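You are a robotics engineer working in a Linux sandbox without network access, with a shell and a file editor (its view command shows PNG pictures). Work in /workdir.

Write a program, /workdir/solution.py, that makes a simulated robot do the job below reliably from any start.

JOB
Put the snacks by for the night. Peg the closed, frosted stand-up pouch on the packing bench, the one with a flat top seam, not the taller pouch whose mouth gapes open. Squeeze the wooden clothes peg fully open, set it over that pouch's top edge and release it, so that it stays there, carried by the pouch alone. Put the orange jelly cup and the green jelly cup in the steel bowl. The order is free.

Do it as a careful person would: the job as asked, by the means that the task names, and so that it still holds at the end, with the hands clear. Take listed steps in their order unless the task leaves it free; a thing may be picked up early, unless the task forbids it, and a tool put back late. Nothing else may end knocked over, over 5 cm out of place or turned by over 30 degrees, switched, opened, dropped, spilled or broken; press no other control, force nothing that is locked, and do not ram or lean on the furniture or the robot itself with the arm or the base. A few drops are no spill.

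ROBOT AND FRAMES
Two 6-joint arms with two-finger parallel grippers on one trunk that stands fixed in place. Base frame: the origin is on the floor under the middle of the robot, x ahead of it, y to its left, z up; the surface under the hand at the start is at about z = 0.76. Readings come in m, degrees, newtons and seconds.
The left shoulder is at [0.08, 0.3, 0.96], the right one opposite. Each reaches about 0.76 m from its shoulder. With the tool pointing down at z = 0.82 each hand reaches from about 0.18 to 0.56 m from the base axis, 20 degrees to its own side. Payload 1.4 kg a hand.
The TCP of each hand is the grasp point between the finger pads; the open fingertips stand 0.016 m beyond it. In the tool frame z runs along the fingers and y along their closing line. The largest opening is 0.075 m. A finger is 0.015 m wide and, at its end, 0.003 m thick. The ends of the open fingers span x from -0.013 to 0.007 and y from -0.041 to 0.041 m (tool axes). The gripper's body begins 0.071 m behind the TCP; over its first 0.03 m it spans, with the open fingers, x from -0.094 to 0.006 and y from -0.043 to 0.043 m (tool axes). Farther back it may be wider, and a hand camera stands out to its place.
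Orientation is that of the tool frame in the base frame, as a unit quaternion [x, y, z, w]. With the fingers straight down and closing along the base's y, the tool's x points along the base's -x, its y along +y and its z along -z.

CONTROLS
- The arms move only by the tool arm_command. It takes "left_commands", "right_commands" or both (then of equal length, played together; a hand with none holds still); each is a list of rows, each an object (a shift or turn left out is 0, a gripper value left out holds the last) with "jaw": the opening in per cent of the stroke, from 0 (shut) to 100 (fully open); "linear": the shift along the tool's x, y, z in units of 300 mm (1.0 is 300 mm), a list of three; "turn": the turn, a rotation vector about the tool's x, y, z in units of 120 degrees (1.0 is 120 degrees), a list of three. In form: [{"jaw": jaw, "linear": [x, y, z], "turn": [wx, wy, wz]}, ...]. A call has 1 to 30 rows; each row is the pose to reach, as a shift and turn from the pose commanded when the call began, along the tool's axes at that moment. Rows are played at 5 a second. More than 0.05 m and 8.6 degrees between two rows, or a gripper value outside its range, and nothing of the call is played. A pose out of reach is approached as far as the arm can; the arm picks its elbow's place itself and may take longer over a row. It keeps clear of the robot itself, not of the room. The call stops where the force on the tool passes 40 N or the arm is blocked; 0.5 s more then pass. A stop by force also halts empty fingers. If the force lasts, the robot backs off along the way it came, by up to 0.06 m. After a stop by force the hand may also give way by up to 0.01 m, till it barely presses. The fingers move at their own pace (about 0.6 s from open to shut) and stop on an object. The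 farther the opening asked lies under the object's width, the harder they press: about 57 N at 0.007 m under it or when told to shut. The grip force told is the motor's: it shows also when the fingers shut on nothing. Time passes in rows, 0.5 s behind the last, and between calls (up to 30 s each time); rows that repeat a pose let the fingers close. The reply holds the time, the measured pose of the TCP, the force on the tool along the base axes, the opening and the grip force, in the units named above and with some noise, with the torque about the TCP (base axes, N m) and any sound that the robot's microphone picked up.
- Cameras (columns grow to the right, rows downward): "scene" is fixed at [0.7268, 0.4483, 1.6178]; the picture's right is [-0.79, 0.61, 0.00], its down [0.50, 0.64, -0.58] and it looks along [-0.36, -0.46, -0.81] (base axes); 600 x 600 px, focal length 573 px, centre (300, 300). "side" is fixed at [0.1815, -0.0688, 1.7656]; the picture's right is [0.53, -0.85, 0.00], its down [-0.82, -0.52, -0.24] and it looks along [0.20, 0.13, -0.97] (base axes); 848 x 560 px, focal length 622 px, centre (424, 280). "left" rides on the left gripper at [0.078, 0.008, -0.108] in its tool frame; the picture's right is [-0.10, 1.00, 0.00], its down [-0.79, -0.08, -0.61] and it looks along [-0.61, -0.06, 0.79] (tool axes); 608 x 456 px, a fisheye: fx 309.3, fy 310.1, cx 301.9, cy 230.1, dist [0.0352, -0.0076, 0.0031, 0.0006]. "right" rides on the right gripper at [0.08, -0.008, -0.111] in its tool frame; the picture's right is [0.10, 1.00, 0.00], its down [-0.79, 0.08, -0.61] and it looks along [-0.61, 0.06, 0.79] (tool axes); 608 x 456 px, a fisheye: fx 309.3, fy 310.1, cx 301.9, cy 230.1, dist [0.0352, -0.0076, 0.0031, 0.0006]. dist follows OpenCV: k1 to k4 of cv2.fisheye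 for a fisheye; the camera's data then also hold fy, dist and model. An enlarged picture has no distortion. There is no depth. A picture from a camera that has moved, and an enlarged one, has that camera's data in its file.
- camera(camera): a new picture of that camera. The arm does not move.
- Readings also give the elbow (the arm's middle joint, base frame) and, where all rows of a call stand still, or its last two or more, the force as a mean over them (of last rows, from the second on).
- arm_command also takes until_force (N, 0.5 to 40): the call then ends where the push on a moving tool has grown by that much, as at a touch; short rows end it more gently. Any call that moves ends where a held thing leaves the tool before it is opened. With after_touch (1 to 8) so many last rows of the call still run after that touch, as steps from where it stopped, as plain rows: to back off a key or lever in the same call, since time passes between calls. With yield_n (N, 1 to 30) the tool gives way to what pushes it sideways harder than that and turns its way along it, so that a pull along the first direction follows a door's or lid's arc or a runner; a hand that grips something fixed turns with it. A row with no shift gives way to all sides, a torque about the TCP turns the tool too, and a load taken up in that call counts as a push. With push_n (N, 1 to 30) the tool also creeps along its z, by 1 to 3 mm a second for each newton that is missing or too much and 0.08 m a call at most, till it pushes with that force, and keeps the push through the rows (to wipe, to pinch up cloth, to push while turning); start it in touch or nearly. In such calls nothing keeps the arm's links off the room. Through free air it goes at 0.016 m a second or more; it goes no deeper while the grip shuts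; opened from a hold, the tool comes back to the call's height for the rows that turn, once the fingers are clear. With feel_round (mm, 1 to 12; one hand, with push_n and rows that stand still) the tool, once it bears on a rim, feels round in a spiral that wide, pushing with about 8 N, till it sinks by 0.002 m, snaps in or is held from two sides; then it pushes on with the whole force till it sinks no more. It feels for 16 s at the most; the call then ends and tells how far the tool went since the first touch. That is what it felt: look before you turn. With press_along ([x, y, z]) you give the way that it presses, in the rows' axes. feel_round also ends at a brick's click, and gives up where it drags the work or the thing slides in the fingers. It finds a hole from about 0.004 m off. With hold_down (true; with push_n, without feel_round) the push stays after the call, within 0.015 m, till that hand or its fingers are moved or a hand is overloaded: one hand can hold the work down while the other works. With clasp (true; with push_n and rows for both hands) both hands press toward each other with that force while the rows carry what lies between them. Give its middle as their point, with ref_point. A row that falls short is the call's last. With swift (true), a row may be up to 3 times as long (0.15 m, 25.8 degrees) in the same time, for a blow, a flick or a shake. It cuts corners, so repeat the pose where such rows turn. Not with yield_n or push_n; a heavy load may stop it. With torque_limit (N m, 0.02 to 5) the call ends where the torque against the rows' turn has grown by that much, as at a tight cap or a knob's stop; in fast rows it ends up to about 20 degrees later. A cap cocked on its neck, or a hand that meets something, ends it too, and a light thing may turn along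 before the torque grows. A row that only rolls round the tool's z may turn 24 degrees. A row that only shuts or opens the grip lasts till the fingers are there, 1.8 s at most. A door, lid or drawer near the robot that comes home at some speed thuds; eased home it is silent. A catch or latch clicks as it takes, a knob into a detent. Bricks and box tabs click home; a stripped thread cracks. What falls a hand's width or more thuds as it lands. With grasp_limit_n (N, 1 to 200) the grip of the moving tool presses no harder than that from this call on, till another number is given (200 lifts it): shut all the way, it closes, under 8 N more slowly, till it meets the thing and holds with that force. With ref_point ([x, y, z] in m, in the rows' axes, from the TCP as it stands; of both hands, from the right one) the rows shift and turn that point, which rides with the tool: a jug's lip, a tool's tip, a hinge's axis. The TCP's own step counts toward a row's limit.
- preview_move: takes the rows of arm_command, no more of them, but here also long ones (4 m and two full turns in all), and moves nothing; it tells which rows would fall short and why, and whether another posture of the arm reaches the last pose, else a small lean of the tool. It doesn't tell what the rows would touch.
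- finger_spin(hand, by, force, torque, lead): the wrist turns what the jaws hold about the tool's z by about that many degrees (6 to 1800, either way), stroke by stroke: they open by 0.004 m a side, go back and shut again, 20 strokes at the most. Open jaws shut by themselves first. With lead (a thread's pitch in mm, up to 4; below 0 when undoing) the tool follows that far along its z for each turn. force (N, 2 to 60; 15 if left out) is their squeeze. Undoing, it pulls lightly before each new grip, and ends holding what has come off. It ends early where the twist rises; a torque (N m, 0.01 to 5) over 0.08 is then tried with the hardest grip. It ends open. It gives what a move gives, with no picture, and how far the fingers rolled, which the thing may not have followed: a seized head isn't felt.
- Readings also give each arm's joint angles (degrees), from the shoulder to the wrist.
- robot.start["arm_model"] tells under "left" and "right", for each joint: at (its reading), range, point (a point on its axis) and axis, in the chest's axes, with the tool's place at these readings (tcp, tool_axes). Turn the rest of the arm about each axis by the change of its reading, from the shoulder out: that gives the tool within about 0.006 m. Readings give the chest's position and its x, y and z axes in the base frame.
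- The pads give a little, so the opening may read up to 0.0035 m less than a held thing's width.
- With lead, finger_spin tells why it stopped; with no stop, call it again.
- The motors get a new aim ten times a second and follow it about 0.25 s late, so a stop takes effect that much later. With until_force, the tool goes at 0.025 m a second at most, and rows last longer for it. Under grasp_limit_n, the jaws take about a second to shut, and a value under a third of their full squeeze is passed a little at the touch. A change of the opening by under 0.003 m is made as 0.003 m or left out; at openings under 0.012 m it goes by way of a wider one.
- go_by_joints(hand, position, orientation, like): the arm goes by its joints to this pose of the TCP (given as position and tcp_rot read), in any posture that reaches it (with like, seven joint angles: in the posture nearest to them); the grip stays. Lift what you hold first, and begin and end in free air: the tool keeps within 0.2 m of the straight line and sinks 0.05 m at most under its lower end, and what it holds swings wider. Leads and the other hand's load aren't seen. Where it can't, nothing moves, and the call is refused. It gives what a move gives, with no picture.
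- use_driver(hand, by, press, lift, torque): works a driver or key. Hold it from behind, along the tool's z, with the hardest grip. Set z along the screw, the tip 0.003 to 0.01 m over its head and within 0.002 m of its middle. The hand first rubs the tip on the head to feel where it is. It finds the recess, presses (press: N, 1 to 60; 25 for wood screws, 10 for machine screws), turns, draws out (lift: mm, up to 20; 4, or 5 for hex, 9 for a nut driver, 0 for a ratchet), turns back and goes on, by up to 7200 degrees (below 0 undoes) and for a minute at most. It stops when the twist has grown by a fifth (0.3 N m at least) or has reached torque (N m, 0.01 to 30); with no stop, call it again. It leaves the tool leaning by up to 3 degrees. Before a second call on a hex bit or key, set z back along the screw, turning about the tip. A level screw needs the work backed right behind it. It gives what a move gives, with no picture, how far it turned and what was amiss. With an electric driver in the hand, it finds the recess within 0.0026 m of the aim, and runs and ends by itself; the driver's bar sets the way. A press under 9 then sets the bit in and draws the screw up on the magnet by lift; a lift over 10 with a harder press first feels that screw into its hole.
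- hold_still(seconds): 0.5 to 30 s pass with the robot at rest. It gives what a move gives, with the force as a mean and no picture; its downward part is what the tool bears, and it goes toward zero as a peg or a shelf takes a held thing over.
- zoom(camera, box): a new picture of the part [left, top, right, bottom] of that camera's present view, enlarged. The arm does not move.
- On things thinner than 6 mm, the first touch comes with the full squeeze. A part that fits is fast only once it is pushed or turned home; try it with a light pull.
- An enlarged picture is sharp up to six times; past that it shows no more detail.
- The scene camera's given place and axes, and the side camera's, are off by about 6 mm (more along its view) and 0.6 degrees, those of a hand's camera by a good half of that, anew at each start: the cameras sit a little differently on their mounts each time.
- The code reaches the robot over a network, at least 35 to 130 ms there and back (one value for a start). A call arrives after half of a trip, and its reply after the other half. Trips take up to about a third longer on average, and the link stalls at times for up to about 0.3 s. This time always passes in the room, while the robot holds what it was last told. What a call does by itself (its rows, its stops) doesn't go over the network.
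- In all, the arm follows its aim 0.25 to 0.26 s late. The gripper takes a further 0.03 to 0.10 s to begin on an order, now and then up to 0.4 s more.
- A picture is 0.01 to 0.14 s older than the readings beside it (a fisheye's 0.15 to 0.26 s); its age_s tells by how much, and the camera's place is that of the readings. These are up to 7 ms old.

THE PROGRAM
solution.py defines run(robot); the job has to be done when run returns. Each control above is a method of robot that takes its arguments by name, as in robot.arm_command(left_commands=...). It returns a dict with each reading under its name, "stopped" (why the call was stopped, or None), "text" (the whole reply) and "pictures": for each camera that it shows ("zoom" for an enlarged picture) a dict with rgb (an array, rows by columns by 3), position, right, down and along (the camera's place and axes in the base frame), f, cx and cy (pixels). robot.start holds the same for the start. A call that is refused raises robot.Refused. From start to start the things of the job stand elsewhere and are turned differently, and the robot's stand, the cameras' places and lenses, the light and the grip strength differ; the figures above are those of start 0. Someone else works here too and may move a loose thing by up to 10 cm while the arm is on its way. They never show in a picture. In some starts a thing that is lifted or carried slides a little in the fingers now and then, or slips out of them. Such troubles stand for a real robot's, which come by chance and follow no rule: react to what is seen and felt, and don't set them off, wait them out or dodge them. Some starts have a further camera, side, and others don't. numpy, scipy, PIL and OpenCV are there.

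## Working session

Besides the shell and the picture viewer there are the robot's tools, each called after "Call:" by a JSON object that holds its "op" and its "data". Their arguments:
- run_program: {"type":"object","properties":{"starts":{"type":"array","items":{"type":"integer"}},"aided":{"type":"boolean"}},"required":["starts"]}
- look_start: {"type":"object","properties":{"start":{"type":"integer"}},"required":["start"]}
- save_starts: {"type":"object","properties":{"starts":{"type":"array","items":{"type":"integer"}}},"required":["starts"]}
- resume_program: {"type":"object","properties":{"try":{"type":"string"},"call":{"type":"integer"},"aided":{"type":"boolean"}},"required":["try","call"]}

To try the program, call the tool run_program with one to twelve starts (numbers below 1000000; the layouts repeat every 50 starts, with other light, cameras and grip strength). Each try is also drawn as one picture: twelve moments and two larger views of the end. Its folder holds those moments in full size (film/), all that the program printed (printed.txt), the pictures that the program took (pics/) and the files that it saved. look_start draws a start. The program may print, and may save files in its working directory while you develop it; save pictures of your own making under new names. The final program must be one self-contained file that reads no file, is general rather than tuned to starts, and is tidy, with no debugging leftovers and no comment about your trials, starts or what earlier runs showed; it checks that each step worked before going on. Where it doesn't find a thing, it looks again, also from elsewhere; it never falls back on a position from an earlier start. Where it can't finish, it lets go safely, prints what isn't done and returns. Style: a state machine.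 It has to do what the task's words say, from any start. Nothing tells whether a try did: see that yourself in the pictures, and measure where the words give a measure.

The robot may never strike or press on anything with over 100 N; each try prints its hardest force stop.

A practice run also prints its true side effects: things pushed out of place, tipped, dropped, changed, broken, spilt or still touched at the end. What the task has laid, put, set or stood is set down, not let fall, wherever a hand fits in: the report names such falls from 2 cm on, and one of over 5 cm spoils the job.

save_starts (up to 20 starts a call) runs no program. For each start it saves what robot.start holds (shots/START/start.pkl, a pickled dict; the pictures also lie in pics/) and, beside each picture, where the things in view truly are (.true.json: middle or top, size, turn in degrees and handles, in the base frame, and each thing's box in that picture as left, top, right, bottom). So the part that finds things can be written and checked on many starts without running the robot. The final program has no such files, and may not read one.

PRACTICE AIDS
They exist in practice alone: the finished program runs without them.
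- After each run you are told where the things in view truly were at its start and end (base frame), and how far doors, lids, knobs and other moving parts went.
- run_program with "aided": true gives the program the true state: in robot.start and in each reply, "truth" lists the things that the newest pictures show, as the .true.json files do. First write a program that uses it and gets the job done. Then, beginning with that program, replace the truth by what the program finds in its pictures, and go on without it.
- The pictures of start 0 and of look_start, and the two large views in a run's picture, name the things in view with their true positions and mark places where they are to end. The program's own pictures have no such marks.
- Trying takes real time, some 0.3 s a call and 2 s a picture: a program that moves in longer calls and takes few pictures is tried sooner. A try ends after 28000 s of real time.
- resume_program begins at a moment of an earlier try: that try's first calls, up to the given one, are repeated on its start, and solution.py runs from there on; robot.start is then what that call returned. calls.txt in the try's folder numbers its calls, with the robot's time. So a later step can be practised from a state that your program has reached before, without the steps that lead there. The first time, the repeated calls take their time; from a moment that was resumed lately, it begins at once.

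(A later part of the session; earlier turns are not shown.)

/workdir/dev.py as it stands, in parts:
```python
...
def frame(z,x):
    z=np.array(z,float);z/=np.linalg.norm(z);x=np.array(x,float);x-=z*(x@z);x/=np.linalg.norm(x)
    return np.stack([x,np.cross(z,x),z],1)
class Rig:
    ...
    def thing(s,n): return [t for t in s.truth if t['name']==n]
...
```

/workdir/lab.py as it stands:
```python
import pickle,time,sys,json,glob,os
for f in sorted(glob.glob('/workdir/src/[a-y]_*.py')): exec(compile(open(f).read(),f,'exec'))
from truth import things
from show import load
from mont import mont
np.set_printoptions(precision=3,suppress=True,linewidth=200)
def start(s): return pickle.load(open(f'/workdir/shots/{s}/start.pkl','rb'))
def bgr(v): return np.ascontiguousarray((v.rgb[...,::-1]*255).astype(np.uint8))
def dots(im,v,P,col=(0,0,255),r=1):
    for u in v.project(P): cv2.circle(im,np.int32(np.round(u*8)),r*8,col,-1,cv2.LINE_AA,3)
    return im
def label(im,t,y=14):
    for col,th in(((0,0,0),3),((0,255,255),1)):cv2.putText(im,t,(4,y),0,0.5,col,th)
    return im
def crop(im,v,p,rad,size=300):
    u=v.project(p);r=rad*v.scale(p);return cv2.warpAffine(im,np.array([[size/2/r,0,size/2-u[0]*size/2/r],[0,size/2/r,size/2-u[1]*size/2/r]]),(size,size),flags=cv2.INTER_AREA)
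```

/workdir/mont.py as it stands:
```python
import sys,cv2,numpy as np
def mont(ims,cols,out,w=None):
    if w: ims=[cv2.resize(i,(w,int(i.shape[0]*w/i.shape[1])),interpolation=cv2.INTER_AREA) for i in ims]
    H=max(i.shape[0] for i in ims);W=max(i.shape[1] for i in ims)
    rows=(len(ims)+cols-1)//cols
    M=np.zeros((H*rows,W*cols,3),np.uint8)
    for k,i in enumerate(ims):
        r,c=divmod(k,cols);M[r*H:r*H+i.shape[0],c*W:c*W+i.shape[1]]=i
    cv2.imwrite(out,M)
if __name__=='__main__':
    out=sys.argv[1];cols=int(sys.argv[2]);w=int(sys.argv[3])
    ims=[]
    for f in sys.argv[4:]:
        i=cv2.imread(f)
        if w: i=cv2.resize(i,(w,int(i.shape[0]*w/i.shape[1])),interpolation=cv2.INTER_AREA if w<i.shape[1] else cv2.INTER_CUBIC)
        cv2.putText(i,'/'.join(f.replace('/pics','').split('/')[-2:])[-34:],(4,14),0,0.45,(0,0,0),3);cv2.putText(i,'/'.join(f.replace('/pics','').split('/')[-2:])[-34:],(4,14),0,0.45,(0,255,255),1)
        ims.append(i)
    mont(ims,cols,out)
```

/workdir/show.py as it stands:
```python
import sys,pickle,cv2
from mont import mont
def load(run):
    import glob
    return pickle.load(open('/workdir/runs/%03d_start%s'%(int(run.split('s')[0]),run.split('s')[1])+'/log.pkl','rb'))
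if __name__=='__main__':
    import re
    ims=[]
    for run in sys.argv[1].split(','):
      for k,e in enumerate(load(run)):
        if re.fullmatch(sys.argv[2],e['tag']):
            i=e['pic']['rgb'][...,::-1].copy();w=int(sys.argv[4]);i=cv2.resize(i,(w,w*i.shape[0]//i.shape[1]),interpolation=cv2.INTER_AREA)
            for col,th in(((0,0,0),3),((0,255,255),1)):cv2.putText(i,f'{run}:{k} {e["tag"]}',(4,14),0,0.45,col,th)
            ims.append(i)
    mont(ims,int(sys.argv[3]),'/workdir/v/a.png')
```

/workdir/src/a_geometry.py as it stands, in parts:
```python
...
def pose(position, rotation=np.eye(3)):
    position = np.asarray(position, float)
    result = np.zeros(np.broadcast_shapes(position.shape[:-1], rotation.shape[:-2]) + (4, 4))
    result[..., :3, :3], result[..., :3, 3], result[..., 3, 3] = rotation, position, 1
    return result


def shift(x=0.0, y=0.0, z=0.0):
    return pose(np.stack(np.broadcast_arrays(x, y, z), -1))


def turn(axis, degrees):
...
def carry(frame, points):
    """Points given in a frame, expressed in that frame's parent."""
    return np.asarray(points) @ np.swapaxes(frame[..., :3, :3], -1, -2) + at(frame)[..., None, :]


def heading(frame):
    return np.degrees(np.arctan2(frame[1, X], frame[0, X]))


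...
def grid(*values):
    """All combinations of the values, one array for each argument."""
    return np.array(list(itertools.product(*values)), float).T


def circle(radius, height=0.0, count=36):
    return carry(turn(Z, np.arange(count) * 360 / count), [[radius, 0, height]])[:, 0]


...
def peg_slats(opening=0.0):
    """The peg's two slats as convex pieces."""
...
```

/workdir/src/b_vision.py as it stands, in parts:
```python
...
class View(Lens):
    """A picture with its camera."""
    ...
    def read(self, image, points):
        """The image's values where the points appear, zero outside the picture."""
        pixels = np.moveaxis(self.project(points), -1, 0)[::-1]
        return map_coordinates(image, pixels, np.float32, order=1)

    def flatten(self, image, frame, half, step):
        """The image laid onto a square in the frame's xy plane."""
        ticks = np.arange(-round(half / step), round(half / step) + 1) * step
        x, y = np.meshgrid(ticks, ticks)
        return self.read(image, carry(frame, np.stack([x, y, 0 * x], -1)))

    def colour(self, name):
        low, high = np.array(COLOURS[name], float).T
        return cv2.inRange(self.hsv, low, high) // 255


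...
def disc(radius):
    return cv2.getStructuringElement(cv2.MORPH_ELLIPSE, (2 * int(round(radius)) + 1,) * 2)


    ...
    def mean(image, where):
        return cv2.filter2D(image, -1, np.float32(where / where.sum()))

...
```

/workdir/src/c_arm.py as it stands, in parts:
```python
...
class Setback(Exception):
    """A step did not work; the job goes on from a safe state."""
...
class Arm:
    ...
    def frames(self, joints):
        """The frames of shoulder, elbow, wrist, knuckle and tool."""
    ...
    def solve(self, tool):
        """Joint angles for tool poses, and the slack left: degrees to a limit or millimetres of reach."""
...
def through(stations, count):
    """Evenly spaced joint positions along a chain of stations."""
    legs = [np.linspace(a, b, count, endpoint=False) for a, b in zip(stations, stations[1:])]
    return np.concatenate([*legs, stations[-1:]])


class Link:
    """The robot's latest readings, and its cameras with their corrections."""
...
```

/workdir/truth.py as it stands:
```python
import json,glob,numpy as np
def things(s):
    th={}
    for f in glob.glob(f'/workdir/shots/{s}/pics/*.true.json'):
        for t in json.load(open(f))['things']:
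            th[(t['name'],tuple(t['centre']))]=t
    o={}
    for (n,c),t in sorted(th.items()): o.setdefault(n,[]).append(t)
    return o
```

```bash
cd /workdir; cat > src/d_plan.py <<'E'
# ------------------------------------------------------------------ planning

CUPS = ('green', 'orange')
BOXES = {  # boxes that cover each thing: frame and half size
    'green': [(shift(z=0.011), (0.018, 0.018, 0.012))],
    'orange': [(shift(z=0.011), (0.018, 0.018, 0.012))],
    'peg': [(shift(), PEG_HALF)],
    'pouch': [(shift(z=SEAM_TOP - 0.08), (0.066, 0.003, 0.08)), (shift(z=SEAM_TOP - 0.098), (0.064, 0.024, 0.062))],
    'sealer': [(shift(), SEALER_HALF + 0.015), (SEALER_LEVER, (0.18, 0.04, 0.035))],
}
SHELF = shift(0.02, 0, 0.8), (0.11, 0.4, 0.16)  # carries the arms


def box_distance(frame, half, points):
    beyond = abs(carry(inverse(frame), points)) - half
    return norm(np.maximum(beyond, 0), axis=-1) + np.minimum(beyond.max(-1), 0)


def distance_to(name, frame, points):
    if name != 'bowl':
        return np.min([box_distance(frame @ part, half, points) for part, half in BOXES[name]], 0)
    local = points - at(frame)
    out, up = norm(local[..., :2], axis=-1), local[..., Z]
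    wall = np.minimum(abs(np.hypot(out, up + 0.003) - BOWL_SPHERE), abs(up + BOWL_DEPTH))
    return np.minimum(np.hypot(out - 0.097, up) - 0.003, np.where(up < 0, wall, 1))


class Held:
    """A thing in a hand, with its pose in the tool frame."""

    def __init__(self, name, grip, squeezed=False):
        self.name, self.grip, self.squeezed = name, grip, squeezed
        if name == 'peg':
            middles, radius = grid(np.linspace(-0.03, 0.03, 5), [0], [0]).T, 0.006
        else:
            middles, radius = np.r_[circle(0.015, 0.003, 8), [[0, 0, 0.017]]], 0.005
        self.balls = np.c_[carry(grip, middles), np.full(len(middles), radius)]


class Planner:
    """Knows where the things stand, and picks poses and routes that keep clear of them."""

    def __init__(self, arms):
        self.arms = arms
        self.places = {}
        self.map_frame, self.bare = shift(0.5, 0, BENCH), np.zeros((201, 201), np.uint8)

    def other(self, arm):
        return next(other for other in self.arms.values() if other is not arm)

    def map_bench(self, view):
        self.bare |= view.flatten(view.colour('bench'), self.map_frame, 0.5, 0.005) > 0.5

    def bare_around(self, points):
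        """How far the bench is bare around points on it."""
        reach = cv2.distanceTransform(cv2.morphologyEx(self.bare, cv2.MORPH_CLOSE, disc(3)), cv2.DIST_L2, 5)
        cells = (points - at(self.map_frame))[..., 1::-1] / 0.005 + 100
        return 0.005 * map_coordinates(reach, np.moveaxis(cells, -1, 0), order=1)

    def room(self, points, skip=()):
        """The distance from points to the nearest thing."""
        gaps = [distance_to(name, frame, points) for name, frame in self.places.items() if name not in skip]
        return np.min([np.ones(points.shape[:-1]), *gaps], 0)

    def clearance(self, arm, joints, width, skip=()):
        """The arm's least gap to anything; skipping the bench spares only fingertips and load."""
        middles, radii = arm.balls(joints, width)
        gaps = np.minimum(self.room(middles, skip),
                          middles[..., Z] - BENCH + 0.025 * ('bench' in skip) * (radii < 0.009))
        gaps[..., :-9] = np.minimum(gaps[..., :-9], box_distance(*SHELF, middles[..., :-9, :]))
        if 'arm' not in skip:
            other = self.other(arm)
            gaps = np.minimum(gaps, ball_distance(middles, *other.balls(other.joints, other.width)) - 0.015)
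        return (gaps - radii).min(-1)

    def merit(self, arm, paths, width, skip=(), need=0.006, want=0.03):
        """Rates candidate paths (candidate, step, pose) by slack and clearance; -inf where unfit."""
        joints, slack = arm.solve(paths)
        slack, merit = slack.min(1), np.full(len(paths), -np.inf)
        reachable = np.flatnonzero(slack > 3)
        for some in np.array_split(reachable, len(reachable) // 300 + 1):
            gap = self.clearance(arm, joints[some], width, skip).min(1, initial=1)
            merit[some] = np.where(gap > need, 2 * np.minimum(gap / want, 1) + np.minimum(slack[some] / 18, 1) * 1.5
                                   - 3.5, -np.inf)
        return merit

    def route(self, arm, goal, skip=()):
        """The shortest of a few chains of joint positions to the goal that keeps clear."""
        start = arm.joints
        need = min(0.035, *self.clearance(arm, np.array([start, goal]), arm.width, skip)) - 0.004
        lifts = np.array([(0, -a, -b, 0, 0, 0) for a, b in ((0, 0), (8, 0), (8, 8), (20, 0), (15, 15), (32, 10))])
        chains = [[start, start + a, *middle, goal + b, goal] for middle in ([], [HOME]) for a in lifts for b in lifts]
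        chains.sort(key=lambda chain: norm(np.diff(chain, axis=0) * [1, 1, 1, 0.5, 0.5, 0.3], axis=1).sum())
        best = 0.002, None
        for chain in chains:
            path = through(chain, 15)
            gap = self.clearance(arm, path, arm.width, skip).min()
            if gap > min(need, best[0]) and arm.solve(arm.frames(path)[-1])[1].min() > 0:
                if gap > need:
                    return chain[1:]
                best = gap, chain[1:]
        if best[1] is None:
            raise Setback(f'no clear way for the {arm.name} arm')
        return best[1]

    def vantage(self, arm, point, cost, distances=(0.26, 0.32), skip=()):
        """A pose well clear of everything from which the hand's camera sees a point."""
        yaw, tilt, roll, aim, away = grid(range(-135, 136, 15), range(0, 61, 10), range(-90, 91, 30), (8, 20), distances)
        sights = pose(point) @ turn(Z, yaw) @ FINGERS_DOWN @ turn(Y, -tilt) @ turn(Z, roll)
        tools = sights @ shift(z=-away) @ turn(Y, aim) @ pose(-CAMERA)
        rays = carry(sights, grid([0], [0], -np.linspace(0.02, 0.25, 12)).T)
        merit = self.merit(arm, tools[:, None], arm.width, need=0.035, want=0.07)
        merit -= cost(-sights[:, :3, Z]) + 3 * (self.room(rays, skip).min(1) < 0.025)
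        merit -= norm(arm.solve(tools)[0] - arm.joints, axis=1) / 200
        return pick(merit, tools)

    def grasp(self, arm, name):
        """The tool's pose on a cup, or on the mouth half of the peg."""
        if name == 'peg':
            yaw, tilt = grid((0, 180), range(-30, 36, 5))
            spots, height, cost = shift(0.02, 0, -PEG_HALF[Z]), 0.0015, abs(tilt) / 40 + yaw / 600
        else:
            yaw, tilt = grid(range(0, 360, 10), range(-20, 41, 10))
            spots, height, cost = shift(0.0), 0.005, abs(tilt - 10) / 60
        axes = turn(Z, yaw) @ FINGERS_DOWN @ turn(Y, -tilt)
        lowest = carry(axes, [(0.006, 0, 0), (-0.005, 0, 0), (-0.024, 0, -0.02)])[..., Z].min(1)
        tips = shift(z=height - lowest) @ axes @ shift(z=-0.016)
        pads = carry(tips, [(-0.001, 0, 0.011)])[:, 0] * [1, 1, 0]
        tools = self.places[name] @ spots @ pose(-pads) @ tips
        merit = self.merit(arm, tools[:, None] @ shift(z=-np.array([0, 0.03, 0.07])), OPENING[name], (name, 'bench'))
        return pick(merit - cost - abs(arm.solve(tools)[0][:, 5]) / 300, tools)

    def into_bowl(self, arm, grip, skip=()):
        """The tool's pose for letting go of a cup just over the inside of the bowl, and the way in."""
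        bowl = self.places['bowl']
        outward = at(bowl) - at(arm.frames(HOME)[0])
        facing = pose(at(bowl)) @ turn(Z, np.degrees(np.arctan2(outward[Y], outward[X])))
        out, aside, yaw, tilt, roll = grid((0, -0.018, -0.033, -0.045, -0.055), (-0.022, 0, 0.022), (-20, 0, 20),
                                           range(10, 61, 5), (-110, -90, -60, -30, 0, 30, 60, 90, 110))
        axes = turn(Z, yaw) @ FINGERS_DOWN @ turn(Y, -tilt) @ turn(Z, roll)
        cups = axes @ grip
        cups = shift(out, aside) @ pose(-carry(cups, [(0, 0, 0.008)])[:, 0]) @ cups
        points = carry(cups, np.concatenate([piece[::3] for piece in CUP]))
        floor = np.maximum(-0.003 - np.sqrt(np.maximum(BOWL_SPHERE ** 2 - (points[..., :2] ** 2).sum(-1), 0)), -BOWL_DEPTH)
        height = (floor - points[..., Z]).max(1) + 0.006
        tools = facing @ shift(z=height) @ cups @ inverse(grip)
        ways = shift(z=np.array([0, 0.015, 0.04, 0.075])) @ tools[:, None] @ shift(z=-np.array([0, 0.01, 0.03, 0.05]))
        merit = self.merit(arm, ways, OPENING['green'] - 0.008, ('bench', *skip), need=-0.003, want=0.02)
        merit -= (height + BOWL_DEPTH) / 0.015 + (1 - cups[:, Z, Z]) + 0.3 * (aside == 0)
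        return pick(merit, ways)

    def onto_bench(self, arm, near):
        """The tool's pose for setting its load on bare bench, close to a point."""
        x, y, yaw, tilt = grid(np.arange(0.3, 0.51, 0.025), np.arange(-0.25, 0.26, 0.03), range(-120, 121, 20),
                               range(-30, 31, 10))
        spots = shift(x, y, BENCH)
        free = np.minimum(self.bare_around(at(spots)), self.room(at(spots) + 0.01 * UP) - 0.01)
        spots, free, yaw, tilt = (values[free > 0.04] for values in (spots, free, yaw, tilt))
        loads = turn(Z, yaw) @ FINGERS_DOWN @ turn(Y, -tilt) @ arm.held.grip
        loads = pose(-at(loads)) @ loads
        shape = np.concatenate(peg_slats() if arm.held.name == 'peg' else CUP)
        height = -carry(loads, shape)[..., Z].min(1)
        tools = spots @ shift(z=height) @ loads @ inverse(arm.held.grip)
        cost = norm(at(spots)[:, :2] - near, axis=1) / 0.15 + height / 0.004 - np.minimum(free, 0.08) / 0.03
        some = np.argsort(cost)[:1500]
        ways = shift(z=np.array([0, 0.06])) @ tools[some, None]
        return pick(self.merit(arm, ways, OPENING[arm.held.name], ('bench',)) - cost[some], tools[some])

    def onto_pouch(self, arm, grip, skip=()):
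        """The peg's pose on the seam, in the pouch's frame."""
        flip, along, lean = grid((0, 180), (0.01, 0.018, 0.026), (-12, -6, 0, 6, 12))
        seats = (turn(Z, flip) @ shift(-along, 0, SEAM_TOP) @ turn(Z, 90) @ turn(Y, 90) @ turn(Z, lean)
                 @ shift(PEG_DEPTH - PEG_HALF[X]))
        tools = self.places['pouch'] @ seats @ inverse(grip)
        ways = shift(z=np.array([0, PEG_DEPTH + 0.035])) @ tools[:, None]
        ways = np.concatenate([ways, tools[:, None] @ shift(z=-0.06)], 1)
        held, arm.held = arm.held, None
        merit = self.merit(arm, ways, 0.02, ('peg', 'arm', *skip), want=0.02)
        arm.held = held
        ends = carry(inverse(ways[:, 1]) @ shift(z=0.025) @ self.places['pouch'], ROLL_ENDS) - CAMERA
        hidden = np.mean(ends[..., X] > 0.02 * ends[..., Z], 1)
        return pick(merit - abs(lean) / 15 - along / 0.04 - 2 * hidden, seats)

    def meeting(self, giver, taker, grip):
        """The peg's pose for passing it from the giver's hold to the taker's grip on its tails."""
        random = np.random.default_rng(0)
        pegs = pose(random.uniform((0.3, -0.2, 0.84), (0.48, 0.15, 1.02), (40000, 3)),
                    Rotation.random(40000, random_state=random).as_matrix())
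        gives = pegs[:, None] @ inverse(giver.held.grip) @ shift(z=-np.array([0, 0.05]))
        takes = pegs[:, None] @ inverse(grip) @ shift(z=-np.array([0, 0.06]))
        sight = at(pegs) - at(takes[:, 0] @ pose(CAMERA))
        fit = (giver.solve(gives)[1].min(1) > 8) & (taker.solve(takes)[1].min(1) > 8) & (sight[:, Z] < -0.04)
        pegs, gives, takes, sight = pegs[fit], gives[fit], takes[fit], sight[fit]
        behind = at(pegs) + sight * ((BENCH - at(pegs)[:, Z]) / sight[:, Z])[:, None]
        backdrop = np.minimum(self.bare_around(behind),
                              self.room(np.linspace(at(pegs), behind, 6, axis=1)).min(1))
        merit = (self.merit(giver, gives, 0.03, ('arm',), 0.025, 0.05) + self.merit(taker, takes, 0.03, ('arm',), 0.025, 0.05)
                 + np.minimum(backdrop, 0.1) / 0.05 - (at(pegs)[:, Z] - BENCH) / 0.2
                 + np.minimum(self.bare_around(at(pegs)), 0.08) / 0.06)
        for k in np.argsort(-merit)[:300]:
            balls = [arm.balls(arm.solve(tools[k, 0])[0], 0.02) for arm, tools in ((giver, gives), (taker, takes))]
            (middles, radii), (others, sizes) = [(m[r > 0.02], r[r > 0.02]) for m, r in balls]
            if np.isfinite(merit[k]) and (ball_distance(middles, others, sizes) - radii).min() > 0.01:
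                return pegs[k]
        raise Setback('the hands cannot meet')


def ball_distance(points, middles, radii):
    squares = (points ** 2).sum(-1)[..., None] - 2 * points @ middles.T + (middles ** 2).sum(-1)
    return (np.sqrt(np.maximum(squares, 0)) - radii).min(-1)


def pick(merits, options):
    """The best merit and its option; the merit is -inf if none is fit."""
    if not len(merits):
        return -np.inf, None
    return merits.max(), options[merits.argmax()]


OPENING = {'green': 0.052, 'orange': 0.052, 'peg': 0.034}
PEG_DEPTH = 0.017  # how far the peg's mouth goes over the seam


def tail_grip(slant):
    """The peg's pose in a hand that pinches its tails, slanting toward the camera's side."""
    return shift(0.003, 0, 0.015) @ turn(Y, slant - 90) @ turn(X, -90) @ shift(0.021)


E
cat > t12.py <<'E'
from lab import *
def setup(s):
    class R: pass
    R.start=start(s);L=Link(R);P=Planner(L.arms);T=things(s);cups=sorted(T['jelly cup'],key=lambda t:t['centre'][1])
    tf=lambda t,z:shift(*t['centre'][:2],z)@turn(Z,t['yaw'])
    P.places=dict(green=tf(cups[0],BENCH),orange=tf(cups[1],BENCH),peg=tf(T['clothes peg'][0],BENCH+.006),pouch=tf(T['green wafer roll pouch'][0],BENCH+ROLLS_HEIGHT),bowl=tf(T['steel mixing bowl'][0],.85),sealer=shift(*T['heat sealer'][0]['centre'][:2],.8))
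    P.map_bench(View(R.start['pictures']['scene'],L.gains['scene']))
    L.readings=dict(L.readings)
    for n,a in L.arms.items():
        t=a.frames(HOME)[-1];L.readings[n+'_position']=at(t);L.readings[n+'_tcp_rot']=Rotation.from_matrix(t[:3,:3]).as_quat()
    return L,P
if __name__=='__main__':
  for s in range(20):
    L,P=setup(s);t0=time.time();o=f'{s:2} '
    for c in CUPS:
        o+=c[0]+':'
        for a in L.arms.values():
            m,t=P.grasp(a,c);o+=f'{m:5.1f}'
            if np.isfinite(m):
                g=inverse(t)@P.places[c];a.held=Held(c,g);m2,w=P.into_bowl(a,g);a.held=None
                o+=f'/{m2:4.1f}'
                if np.isfinite(m2): cp=w[0]@g;o+=f'(h{(at(cp@shift(z=.008))[Z]-.771)*1000:.0f} t{np.degrees(np.arccos(cp[2,2])):.0f})'
    for c in CUPS: del P.places[c]
    o+=' | peg'+''.join(f'{P.grasp(a,"peg")[0]:5.1f}' for a in L.arms.values())+' |'
    for a in L.arms.values(): o+=' '+a.name[0]+''.join(f'{P.onto_pouch(a,tail_grip(b))[0]:5.1f}' for b in(35,45,55,65))
    print(o,round(time.time()-t0,1))
E
python3 t12.py
```

```text
 0 g: -inf -info: -inf -inf | peg -inf -inf | l -0.6 -1.1 -1.8 -2.2 r -inf -2.5 -2.1 -2.2 0.2
 1 g: -inf -info: -inf -inf | peg -inf -inf | l -1.0 -1.1 -1.8 -2.2 r -inf -inf -inf -inf 0.2
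 2 g: -inf -info: -inf -inf | peg -inf -inf | l -0.6 -1.1 -1.8 -2.2 r -2.0 -1.7 -1.8 -2.2 0.2
 3 g: -inf -info: -inf -inf | peg -inf -inf | l -1.1 -1.1 -1.8 -2.2 r -inf -2.7 -2.5 -2.2 0.2
 4 g: -inf -info: -inf -inf | peg -inf -inf | l -inf -inf -inf -inf r -1.2 -1.1 -1.8 -2.2 0.1
 5 g: -inf -info: -inf -inf | peg -inf -inf | l -1.8 -1.2 -1.8 -2.2 r -inf -inf -inf -inf 0.2
 6 g: -inf -info: -inf -inf | peg -inf -inf | l -1.8 -1.1 -1.8 -2.2 r -inf -inf -inf -inf 0.2
 7 g: -inf -info: -inf -inf | peg -inf -inf | l -inf -inf -inf -inf r -1.4 -1.1 -1.8 -2.2 0.2
 8 g: -inf -info: -inf -inf | peg -inf -inf | l -1.2 -1.1 -1.8 -2.2 r -inf -inf -inf -inf 0.2
 9 g: -inf -info: -inf -inf | peg -inf -inf | l -0.6 -1.1 -1.8 -2.2 r -inf -inf -inf -inf 0.2
10 g: -inf -info: -inf -inf | peg -inf -inf | l -0.6 -1.1 -1.8 -2.2 r -1.2 -1.1 -1.8 -2.2 0.1
11 g: -inf -info: -inf -inf | peg -inf -inf | l -0.6 -1.1 -1.8 -2.2 r -inf -inf -inf -3.0 0.1
12 g: -inf -info: -inf -inf | peg -inf -inf | l -0.8 -1.1 -1.8 -2.2 r -1.7 -1.1 -1.8 -2.2 0.2
13 g: -inf -info: -inf -inf | peg -inf -inf | l -0.6 -1.1 -1.8 -2.2 r -inf -inf -inf -inf 0.1
14 g: -inf -info: -inf -inf | peg -inf -inf | l -inf -inf -3.0 -2.2 r -inf -inf -inf -inf 0.1
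15 g: -inf -info: -inf -inf | peg -inf -inf | l -inf -inf -4.0 -2.6 r -inf -inf -inf -inf 0.1
16 g: -inf -info: -inf -inf | peg -inf -inf | l -1.4 -1.1 -1.8 -2.2 r -inf -inf -inf -inf 0.1
17 g: -inf -info: -inf -inf | peg -inf -inf | l -inf -inf -inf -inf r -2.9 -1.8 -1.8 -2.2 0.1
18 g: -inf -info: -inf -inf | peg -inf -inf | l -inf -inf -inf -inf r -2.3 -1.7 -1.8 -2.2 0.1
19 g: -inf -info: -inf -inf | peg -inf -inf | l -inf -inf -inf -inf r -inf -inf -inf -inf 0.1
```

```bash
cd /workdir; cat > t13.py <<'E'
from t12 import *
L,P=setup(0);a=L.arms['right']
t=P.places['green']@shift(z=0.021)@turn(Z,-heading(P.places['green']))@FINGERS_DOWN
q,sl=a.solve(t);print(q,sl);print(P.clearance(a,q,0.05,('green','bench')),P.clearance(a,q,0.05,('green','bench','arm')))
m,r=a.balls(q,0.05);print(P.room(m,('green',))-r);print(r)
E
python3 t13.py
```

```text
[26.38  43.233 91.828 44.939 90.    26.38 ] 43.061105916306474
0.0007729710679855719 0.0007729710679855719
[0.001 0.001 0.001 0.001 0.009 0.009 0.009 0.009 0.02  0.02  0.019 0.019 0.033 0.033 0.032 0.032 0.036 0.036 0.049 0.049 0.047 0.047 0.046 0.046 0.047 0.052 0.057 0.048 0.037 0.057 0.058 0.057 0.058
 0.058 0.058 0.072 0.089 0.115 0.145 0.045 0.157 0.153 0.141 0.364 0.346 0.33  0.317 0.273 0.235 0.203 0.145 0.049]
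[0.003 0.003 0.003 0.003 0.005 0.005 0.005 0.005 0.006 0.006 0.007 0.007 0.01  0.01  0.011 0.011 0.01  0.01  0.014 0.014 0.016 0.016 0.014 0.014 0.014 0.014 0.029 0.029 0.029 0.029 0.028 0.029 0.028
 0.028 0.028 0.043 0.044 0.046 0.047 0.03  0.021 0.021 0.034 0.055 0.055 0.055 0.055 0.055 0.055 0.055 0.055 0.055]
```

```bash
cd /workdir; python3 - <<'E'
s=open('src/d_plan.py').read()
s=s.replace("wall = np.minimum(abs(np.hypot(out, up + 0.003) - BOWL_SPHERE), abs(up + BOWL_DEPTH))","wall = abs(np.minimum(BOWL_SPHERE - np.hypot(out, up + 0.003), up + BOWL_DEPTH))")
open('src/d_plan.py','w').write(s)
E
python3 t12.py; cat > t13.py <<'E'
from t12 import *
for s in(19,15):
 L,P=setup(s)
 for a in L.arms.values():
  for b in(45,55,65,75):
   for flip in(0,180):
    seats=(turn(Z, flip) @ shift(-0.026, 0, SEAM_TOP) @ turn(Z, 90) @ turn(Y, 90) @ shift(PEG_DEPTH - PEG_HALF[X]))
    t=P.places['pouch']@seats@inverse(tail_grip(b));q,sl=a.solve(t)
    if sl>-15: print(s,a.name,b,flip,q,sl,a.solve(shift(z=0.052)@t)[1],a.solve(t@shift(z=-.06))[1],P.clearance(a,q,0.02,('peg','arm')))
E
python3 t13.py
```

```text
 0 g: -0.2/-3.6(h13 t25) -0.1/-3.1(h13 t27)o: -0.1/-3.8(h15 t35) -inf | peg -0.8 -2.3 | l -0.6 -1.1 -1.8 -2.2 r -inf -2.5 -2.1 -2.2 3.3
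 1 g: -0.1/-inf -0.1/-3.0(h12 t22)o: -0.7/-inf -1.3/-3.0(h12 t20) | peg -0.4 -0.8 | l -1.0 -1.1 -1.8 -2.2 r -inf -inf -inf -inf 4.1
 2 g: -0.2/-5.6(h34 t52) -0.1/-3.8(h15 t35)o: -0.1/-inf -1.6/-3.5(h7 t5) | peg -0.7 -0.6 | l -0.6 -1.1 -1.8 -2.2 r -2.0 -1.7 -1.8 -2.2 2.3
 3 g: -inf -0.1/-3.5(h14 t30)o: -0.1/-inf -0.4/-3.2(h12 t20) | peg -0.3 -0.7 | l -1.1 -1.1 -1.8 -2.2 r -inf -2.7 -2.5 -2.2 2.6
 4 g: -inf -0.3/-3.4(h14 t30)o: -0.4/-inf -0.6/-3.3(h12 t20) | peg -1.5 -1.5 | l -inf -inf -inf -inf r -1.2 -1.1 -1.8 -2.2 2.6
 5 g: -0.2/-inf -0.1/-3.8(h15 t35)o: -0.1/-inf -0.1/-3.8(h15 t35) | peg -1.2 -1.1 | l -1.8 -1.2 -1.8 -2.2 r -inf -inf -inf -inf 2.5
 6 g: -0.1/-inf -0.1/-2.8(h10 t12)o: -0.1/-inf -0.1/-2.8(h10 t12) | peg -0.8 -0.7 | l -1.8 -1.1 -1.8 -2.2 r -inf -inf -inf -inf 3.6
 7 g: -0.1/-inf -0.1/-2.8(h9 t8)o: -0.1/-inf -0.2/-2.7(h5 t0) | peg -1.1 -1.8 | l -inf -inf -inf -inf r -1.4 -1.1 -1.8 -2.2 4.4
 8 g: -inf -0.1/-3.1(h13 t27)o: -0.1/-inf -0.1/-3.1(h13 t27) | peg -0.5 -0.4 | l -1.2 -1.1 -1.8 -2.2 r -inf -inf -inf -inf 2.6
 9 g: -0.1/-4.6(h16 t40) -0.2/-2.9(h11 t17)o: -0.1/-4.6(h16 t40) -1.0/-2.9(h11 t19) | peg -1.1 -1.3 | l -0.6 -1.1 -1.8 -2.2 r -inf -inf -inf -inf 5.2
10 g: -1.9/-inf -0.2/-2.9(h11 t16)o: -0.4/-inf -1.4/-2.9(h11 t19) | peg -inf -1.0 | l -0.6 -1.1 -1.8 -2.2 r -1.2 -1.1 -1.8 -2.2 4.6
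11 g: -2.1/-inf -0.1/-3.8(h15 t35)o: -0.1/-inf -inf | peg -1.4 -1.2 | l -0.6 -1.1 -1.8 -2.2 r -inf -inf -inf -3.0 1.2
12 g: -1.1/-inf -0.7/-3.2(h14 t29)o: -0.5/-inf -0.4/-2.8(h10 t12) | peg -1.7 -1.5 | l -0.8 -1.1 -1.8 -2.2 r -1.7 -1.1 -1.8 -2.2 3.9
13 g: -inf -0.1/-info: -1.4/-inf -inf | peg -0.6 -0.7 | l -0.6 -1.1 -1.8 -2.2 r -inf -inf -inf -inf 0.8
14 g: -1.7/-inf -0.1/-4.2(h15 t35)o: -0.9/-inf -1.1/-3.7(h9 t10) | peg -0.9 -0.4 | l -inf -inf -3.0 -2.2 r -inf -inf -inf -inf 2.1
15 g: -0.1/-inf -0.1/-3.1(h13 t27)o: -0.1/-inf -3.0/-3.0(h11 t19) | peg -0.8 -0.7 | l -inf -inf -4.0 -2.6 r -inf -inf -inf -inf 3.6
16 g: -0.2/-5.5(h34 t52) -0.1/-3.1(h13 t27)o: -0.1/-inf -inf | peg -0.9 -0.9 | l -1.4 -1.1 -1.8 -2.2 r -inf -inf -inf -inf 2.0
17 g: -0.1/-inf -0.1/-3.0(h12 t22)o: -0.1/-inf -2.1/-2.9(h11 t19) | peg -inf -inf | l -inf -inf -inf -inf r -2.9 -1.8 -1.8 -2.2 3.8
18 g: -0.3/-inf -0.4/-4.9(h14 t30)o: -0.1/-inf -0.4/-4.7(h12 t20) | peg -1.0 -1.6 | l -inf -inf -inf -inf r -2.3 -1.7 -1.8 -2.2 1.7
19 g: -0.1/-inf -0.2/-3.8(h15 t35)o: -0.1/-inf -0.2/-3.6(h13 t25) | peg -1.1 -1.0 | l -inf -inf -inf -inf r -inf -inf -inf -inf 2.5
19 left 45 180 [  5.659  51.503  36.233  80.839  46.17  -73.732] 7.160591067995469 -16.138794281903458 -13.360681480579174 0.038245281509435576
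19 left 55 180 [  2.543  47.297  48.296  72.429  35.898 -75.324] 15.570990311538026 -7.288196508160169 -8.897995719233506 0.03800573119714364
19 left 65 180 [ -0.183  45.504  56.78   65.453  25.626 -76.446] 22.54721169318796 8.240058890082935 -3.46019235950061 0.03777352836928888
19 left 75 180 [ -2.406  44.966  63.892  57.973  15.415 -76.358] 13.415045458262014 13.415045458262014 -8.824312813023539 0.037555720076946415
19 right 75 0 [ 25.412  65.793  31.018  32.065  24.354 -36.296] 5.839914705065841 -10.67943273276728 6.244586569716382 0.0375557200769462
15 left 55 180 [  8.004  62.893  19.847  74.593  38.432 -61.935] 0.7275633805957638 -22.626885949365683 -11.838848903124255 0.038005731197143615
15 left 65 180 [  5.557  51.339  48.004  52.333  28.692 -58.432] 22.866424692618292 1.1723525621780695 8.982170650319699 0.03777352836928845
15 left 75 180 [  3.537  46.532  64.471  29.985  19.457 -49.331] 17.456783770711866 17.456783770711866 14.140121510088903 0.0375557200769465
```

```bash
cd /workdir; python3 - <<'E'
s=open('src/d_plan.py').read()
a=s.index("        if name == 'peg':\n            yaw, tilt = grid((0, 180)");b=s.index("        pads = carry(tips")
s=s[:a]+'''        if name == 'peg':
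            yaw, tilt, roll = grid((0, 180), range(-35, 36, 5), (-14, -7, 0, 7, 14))
            spots, height, cost = shift(0.02, 0, -PEG_HALF[Z]), 0.0015, abs(tilt) / 40 + yaw / 600 + abs(roll) / 10
        else:
            yaw, tilt, roll = grid(range(0, 360, 10), range(-20, 41, 10), [0])
            spots, height, cost = shift(0.0), 0.005, abs(tilt - 20) / 60
        axes = turn(Z, yaw) @ FINGERS_DOWN @ turn(X, roll) @ turn(Y, -tilt)
        corners = [(x, y, z) for x, z in ((0.006, 0), (-0.005, 0), (-0.024, -0.02)) for y in (-0.008, 0.008)]
        tips = shift(z=height - carry(axes, corners)[..., Z].min(1)) @ axes @ shift(z=-0.016)
'''+s[b:]
s=s.replace("shift(z=-np.array([0, 0.03, 0.07])), OPENING[name]","shift(z=-np.array([0, 0.025, 0.05])), OPENING[name]")
s=s.replace("OPENING = {'green': 0.052, 'orange': 0.052, 'peg': 0.034}","OPENING = {'green': 0.052, 'orange': 0.052, 'peg': 0.028}")
a=s.index("        flip, along, lean = grid(");b=s.index("    def meeting(")
s=s[:a]+'''        flip, along, lean, tip, skew = grid((0, 180), (0.01, 0.02, 0.03), range(-18, 19, 6), (-5, 0, 5), (-4, 0, 4))
        seats = (turn(Z, flip) @ shift(-along, 0, SEAM_TOP) @ turn(Z, 90 + skew) @ turn(Y, 90 + tip) @ turn(Z, lean)
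                 @ shift(PEG_DEPTH - PEG_HALF[X]))
        tools = self.places['pouch'] @ seats @ inverse(grip)
        ways = np.stack([tools, shift(z=PEG_DEPTH + 0.015) @ tools, tools @ shift(z=-0.03)], 1)
        held, arm.held = arm.held, None
        merit = self.merit(arm, ways, 0.02, ('peg', 'arm', *skip), want=0.02)
        arm.held = held
        merit -= abs(lean) / 12 + along / 0.04 + (abs(tip) + abs(skew)) / 6 + 2 * (1 - self.rolls_in_sight(ways[:, 1]))
        return pick(merit, seats)

    def rolls_in_sight(self, tool):
        """The share of the roll ends that a hand's camera has in its picture."""
        ends = carry(inverse(tool) @ self.places['pouch'], ROLL_ENDS) - CAMERA
        return np.mean(ends[..., X] < 0.02 * ends[..., Z], -1)

'''+s[b:]
s=s.replace("grid((0, -0.018, -0.033, -0.045, -0.055), (-0.022, 0, 0.022), (-20, 0, 20),","grid((0, -0.018, -0.033, -0.045, -0.055, -0.063), (-0.022, 0, 0.022), (-20, 0, 20),")
open('src/d_plan.py','w').write(s)
E
sed -i 's/for b in(35,45,55,65))/for b in(35,45,55,65,75))/' t12.py; python3 t12.py; cat > t13.py <<'E'
from t12 import *
L,P=setup(13);a=L.arms['right'];m,t=P.grasp(a,'green');g=inverse(t)@P.places['green'];a.held=Held('green',g)
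om=P.merit
def spy(arm,paths,width,skip,need,want):
    q,sl=arm.solve(paths);ok=np.flatnonzero(sl[:,0]>0);print(len(ok),(sl.min(1)>3).sum())
    gap=P.clearance(arm,q[ok],width,skip)
    for k in np.argsort(-gap[:,0])[:14]:
        cp=paths[ok[k],0]@g;print(sl[ok[k]],gap[k],q[ok[k],0].round(),(at(cp@shift(z=.008))-at(P.places['bowl'])),np.degrees(np.arccos(cp[2,2])).round())
    return om(arm,paths,width,skip,need,want)
P.merit=spy;P.into_bowl(a,g)
E
python3 t13.py
```

```text
 0 g: -0.0/-3.6(h13 t25) -0.1/-3.0(h12 t20)o: -0.1/-3.6(h13 t25) -inf | peg -0.8 -2.1 | l -0.8 -1.2 -1.9 -2.2 -2.2 r -2.9 -2.4 -1.9 -2.2 -2.2 5.2
 1 g: -0.1/-6.0(h40 t43) -0.0/-2.9(h11 t16)o: -0.9/-6.0(h44 t45) -1.1/-3.0(h12 t20) | peg -0.4 -0.8 | l -0.8 -1.2 -1.9 -2.2 -2.2 r -inf -inf -inf -inf -inf 6.0
 2 g: -0.1/-5.6(h34 t52) -0.1/-3.6(h13 t25)o: -0.0/-5.6(h34 t52) -1.4/-3.5(h7 t5) | peg -0.7 -0.6 | l -0.8 -1.2 -2.0 -2.2 -2.2 r -2.2 -1.4 -2.0 -2.2 -2.2 3.6
 3 g: -inf -0.1/-3.3(h12 t20)o: -0.1/-6.2(h43 t52) -0.2/-3.2(h12 t20) | peg -0.3 -0.7 | l -0.9 -1.2 -1.9 -2.2 -2.2 r -3.2 -2.9 -2.3 -2.2 -2.2 3.5
 4 g: -inf -0.2/-3.2(h11 t20)o: -0.2/-inf -0.4/-3.3(h12 t20) | peg -1.5 -1.5 | l -5.1 -4.6 -4.1 -3.8 -3.3 r -1.4 -1.2 -2.0 -2.2 -2.2 3.9
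 5 g: -0.1/-inf -0.1/-3.6(h13 t25)o: -0.0/-inf -0.1/-3.6(h13 t25) | peg -1.2 -1.1 | l -1.5 -1.2 -2.0 -2.2 -2.2 r -inf -inf -inf -inf -inf 3.8
 6 g: -0.1/-6.4(h34 t52) -0.1/-2.8(h7 t5)o: -0.1/-6.4(h34 t52) -0.1/-2.8(h7 t5) | peg -0.8 -0.7 | l -1.5 -1.2 -1.9 -2.2 -2.2 r -inf -inf -inf -inf -inf 5.6
 7 g: -0.0/-5.5(h34 t53) -0.0/-2.7(h5 t0)o: -0.1/-5.5(h34 t53) -0.0/-2.7(h5 t0) | peg -1.1 -1.5 | l -inf -inf -inf -inf -inf r -1.4 -1.2 -1.9 -2.2 -2.2 7.9
 8 g: -inf -0.1/-3.0(h12 t20)o: -0.1/-6.7(h45 t57) -0.1/-3.0(h12 t20) | peg -0.5 -0.4 | l -1.4 -1.2 -2.0 -2.2 -2.2 r -inf -inf -inf -inf -inf 4.2
 9 g: -0.1/-4.4(h14 t30) -0.2/-2.8(h7 t5)o: -0.1/-4.4(h14 t30) -0.8/-3.0(h11 t19) | peg -0.9 -1.3 | l -0.8 -1.2 -1.9 -2.2 -2.2 r -inf -inf -inf -inf -inf 7.4
10 g: -1.8/-6.1(h43 t57) -0.1/-2.9(h11 t16)o: -0.4/-6.1(h42 t45) -1.2/-2.9(h11 t19) | peg -1.9 -1.0 | l -0.8 -1.2 -1.9 -2.2 -2.2 r -1.1 -1.2 -1.9 -2.2 -2.2 6.5
11 g: -1.9/-6.5(h43 t49) -0.1/-3.6(h13 t25)o: -0.1/-6.5(h42 t57) -inf | peg -1.4 -1.1 | l -0.8 -1.2 -1.9 -2.2 -2.2 r -inf -5.4 -3.8 -3.2 -2.2 2.0
12 g: -0.9/-6.0(h44 t45) -0.8/-2.9(h10 t15)o: -0.6/-5.5(h35 t49) -0.6/-2.8(h10 t12) | peg -1.8 -1.5 | l -0.8 -1.2 -1.9 -2.2 -2.2 r -1.4 -1.2 -1.9 -2.2 -2.2 5.3
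13 g: -inf -0.1/-5.5(h34 t52)o: -1.4/-inf -inf | peg -0.5 -0.7 | l -0.8 -1.2 -1.9 -2.2 -2.2 r -inf -inf -inf -5.2 -4.1 1.1
14 g: -1.6/-inf -0.1/-4.0(h13 t25)o: -0.9/-inf -1.0/-3.7(h9 t10) | peg -0.6 -0.3 | l -3.7 -3.3 -2.7 -2.2 -2.2 r -inf -inf -inf -inf -inf 3.1
15 g: -0.1/-6.0(h34 t52) -0.1/-3.0(h12 t20)o: -0.0/-5.8(h34 t52) -2.9/-3.0(h11 t19) | peg -0.8 -0.7 | l -4.5 -4.1 -3.4 -2.8 -2.4 r -inf -inf -inf -7.2 -inf 4.5
16 g: -0.1/-5.5(h34 t52) -0.1/-2.9(h12 t20)o: -0.0/-6.0(h40 t43) -inf | peg -0.9 -0.9 | l -1.2 -1.2 -1.9 -2.2 -2.2 r -inf -inf -inf -inf -inf 2.9
17 g: -0.1/-6.0(h41 t44) -0.1/-2.9(h11 t16)o: -0.1/-6.0(h41 t44) -2.0/-2.9(h11 t19) | peg -3.0 -1.6 | l -inf -inf -inf -inf -inf r -2.1 -2.1 -1.9 -2.2 -2.2 5.3
18 g: -0.1/-inf -0.2/-4.9(h14 t30)o: -0.1/-inf -0.2/-4.7(h12 t20) | peg -1.0 -1.5 | l -inf -inf -inf -inf -inf r -2.1 -1.7 -1.9 -2.2 -2.2 2.6
19 g: -0.1/-6.0(h39 t53) -0.2/-3.6(h13 t25)o: -0.1/-6.0(h39 t53) -0.1/-3.6(h13 t25) | peg -1.1 -1.0 | l -3.1 -2.6 -2.7 -2.4 -2.7 r -inf -inf -5.2 -4.0 -3.1 3.6
1852 1762
[13.132 12.897 12.405 11.88 ] [ 0.    -0.002 -0.001  0.049] [ 15.  56.  79.  -2. 107. 105.] [-0.066  0.008 -0.036] 53.0
[12.063 11.837 11.367 10.87 ] [ 0.    -0.002  0.003  0.053] [ 15.  57.  72.   8. 105. 106.] [-0.066  0.008 -0.035] 48.0
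[48.572 48.402 48.042 47.654] [-0.    -0.003 -0.003  0.042] [ 11.  55.  85. -19. 106.  69.] [-0.057 -0.035 -0.036] 52.0
[47.824 47.638 47.247 46.826] [-0.    -0.003 -0.004 -0.006] [ 13.  55.  85. -18.  73. -70.] [-0.066  0.008 -0.036] 52.0
[11.193 10.984 10.549 10.093] [-0.    -0.002  0.007  0.058] [ 14.  59.  64.  19. 104. 107.] [-0.066  0.008 -0.033] 44.0
[39.562 44.451 50.131 50.837] [-0.    -0.002  0.001  0.049] [ 24.  65.  59.  10. 113. -69.] [-0.066  0.008 -0.035] 53.0
[47.434 47.258 46.888 46.492] [-0.    -0.003  0.001  0.046] [ 11.  55.  79.  -8. 105.  71.] [-0.057 -0.035 -0.035] 47.0
[46.601 46.41  46.009 45.58 ] [-0.    -0.003 -0.    -0.003] [ 13.  55.  79.  -8.  74. -71.] [-0.066  0.008 -0.035] 47.0
[24.732 28.355 33.395 31.826] [-0.    -0.002  0.005  0.054] [ 23.  68.  49.  22. 111. -67.] [-0.066  0.008 -0.034] 48.0
[10.15  10.177 10.232 10.29 ] [-0.    -0.002  0.008  0.054] [ 10.  59.  67.  14.  88. 108.] [-0.066  0.008 -0.033] 50.0
[9.14  9.154 9.183 9.214] [-0.    -0.002  0.008  0.042] [  14.   58.   67.   14.   91. -109.] [-0.057 -0.035 -0.033] 50.0
[45.546 45.357 44.961 44.539] [-0.001 -0.003  0.003  0.001] [ 14.  57.  72.   3.  76. -72.] [-0.066  0.008 -0.034] 43.0
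[46.45  46.275 45.909 45.52 ] [-0.001 -0.003  0.004  0.045] [ 10.  57.  72.   3. 103.  72.] [-0.057 -0.035 -0.034] 43.0
[10.517 10.329  9.94   9.534] [-0.001 -0.003  0.011  0.062] [ 14.  63.  53.  31. 102. 107.] [-0.066  0.008 -0.032] 40.0
```

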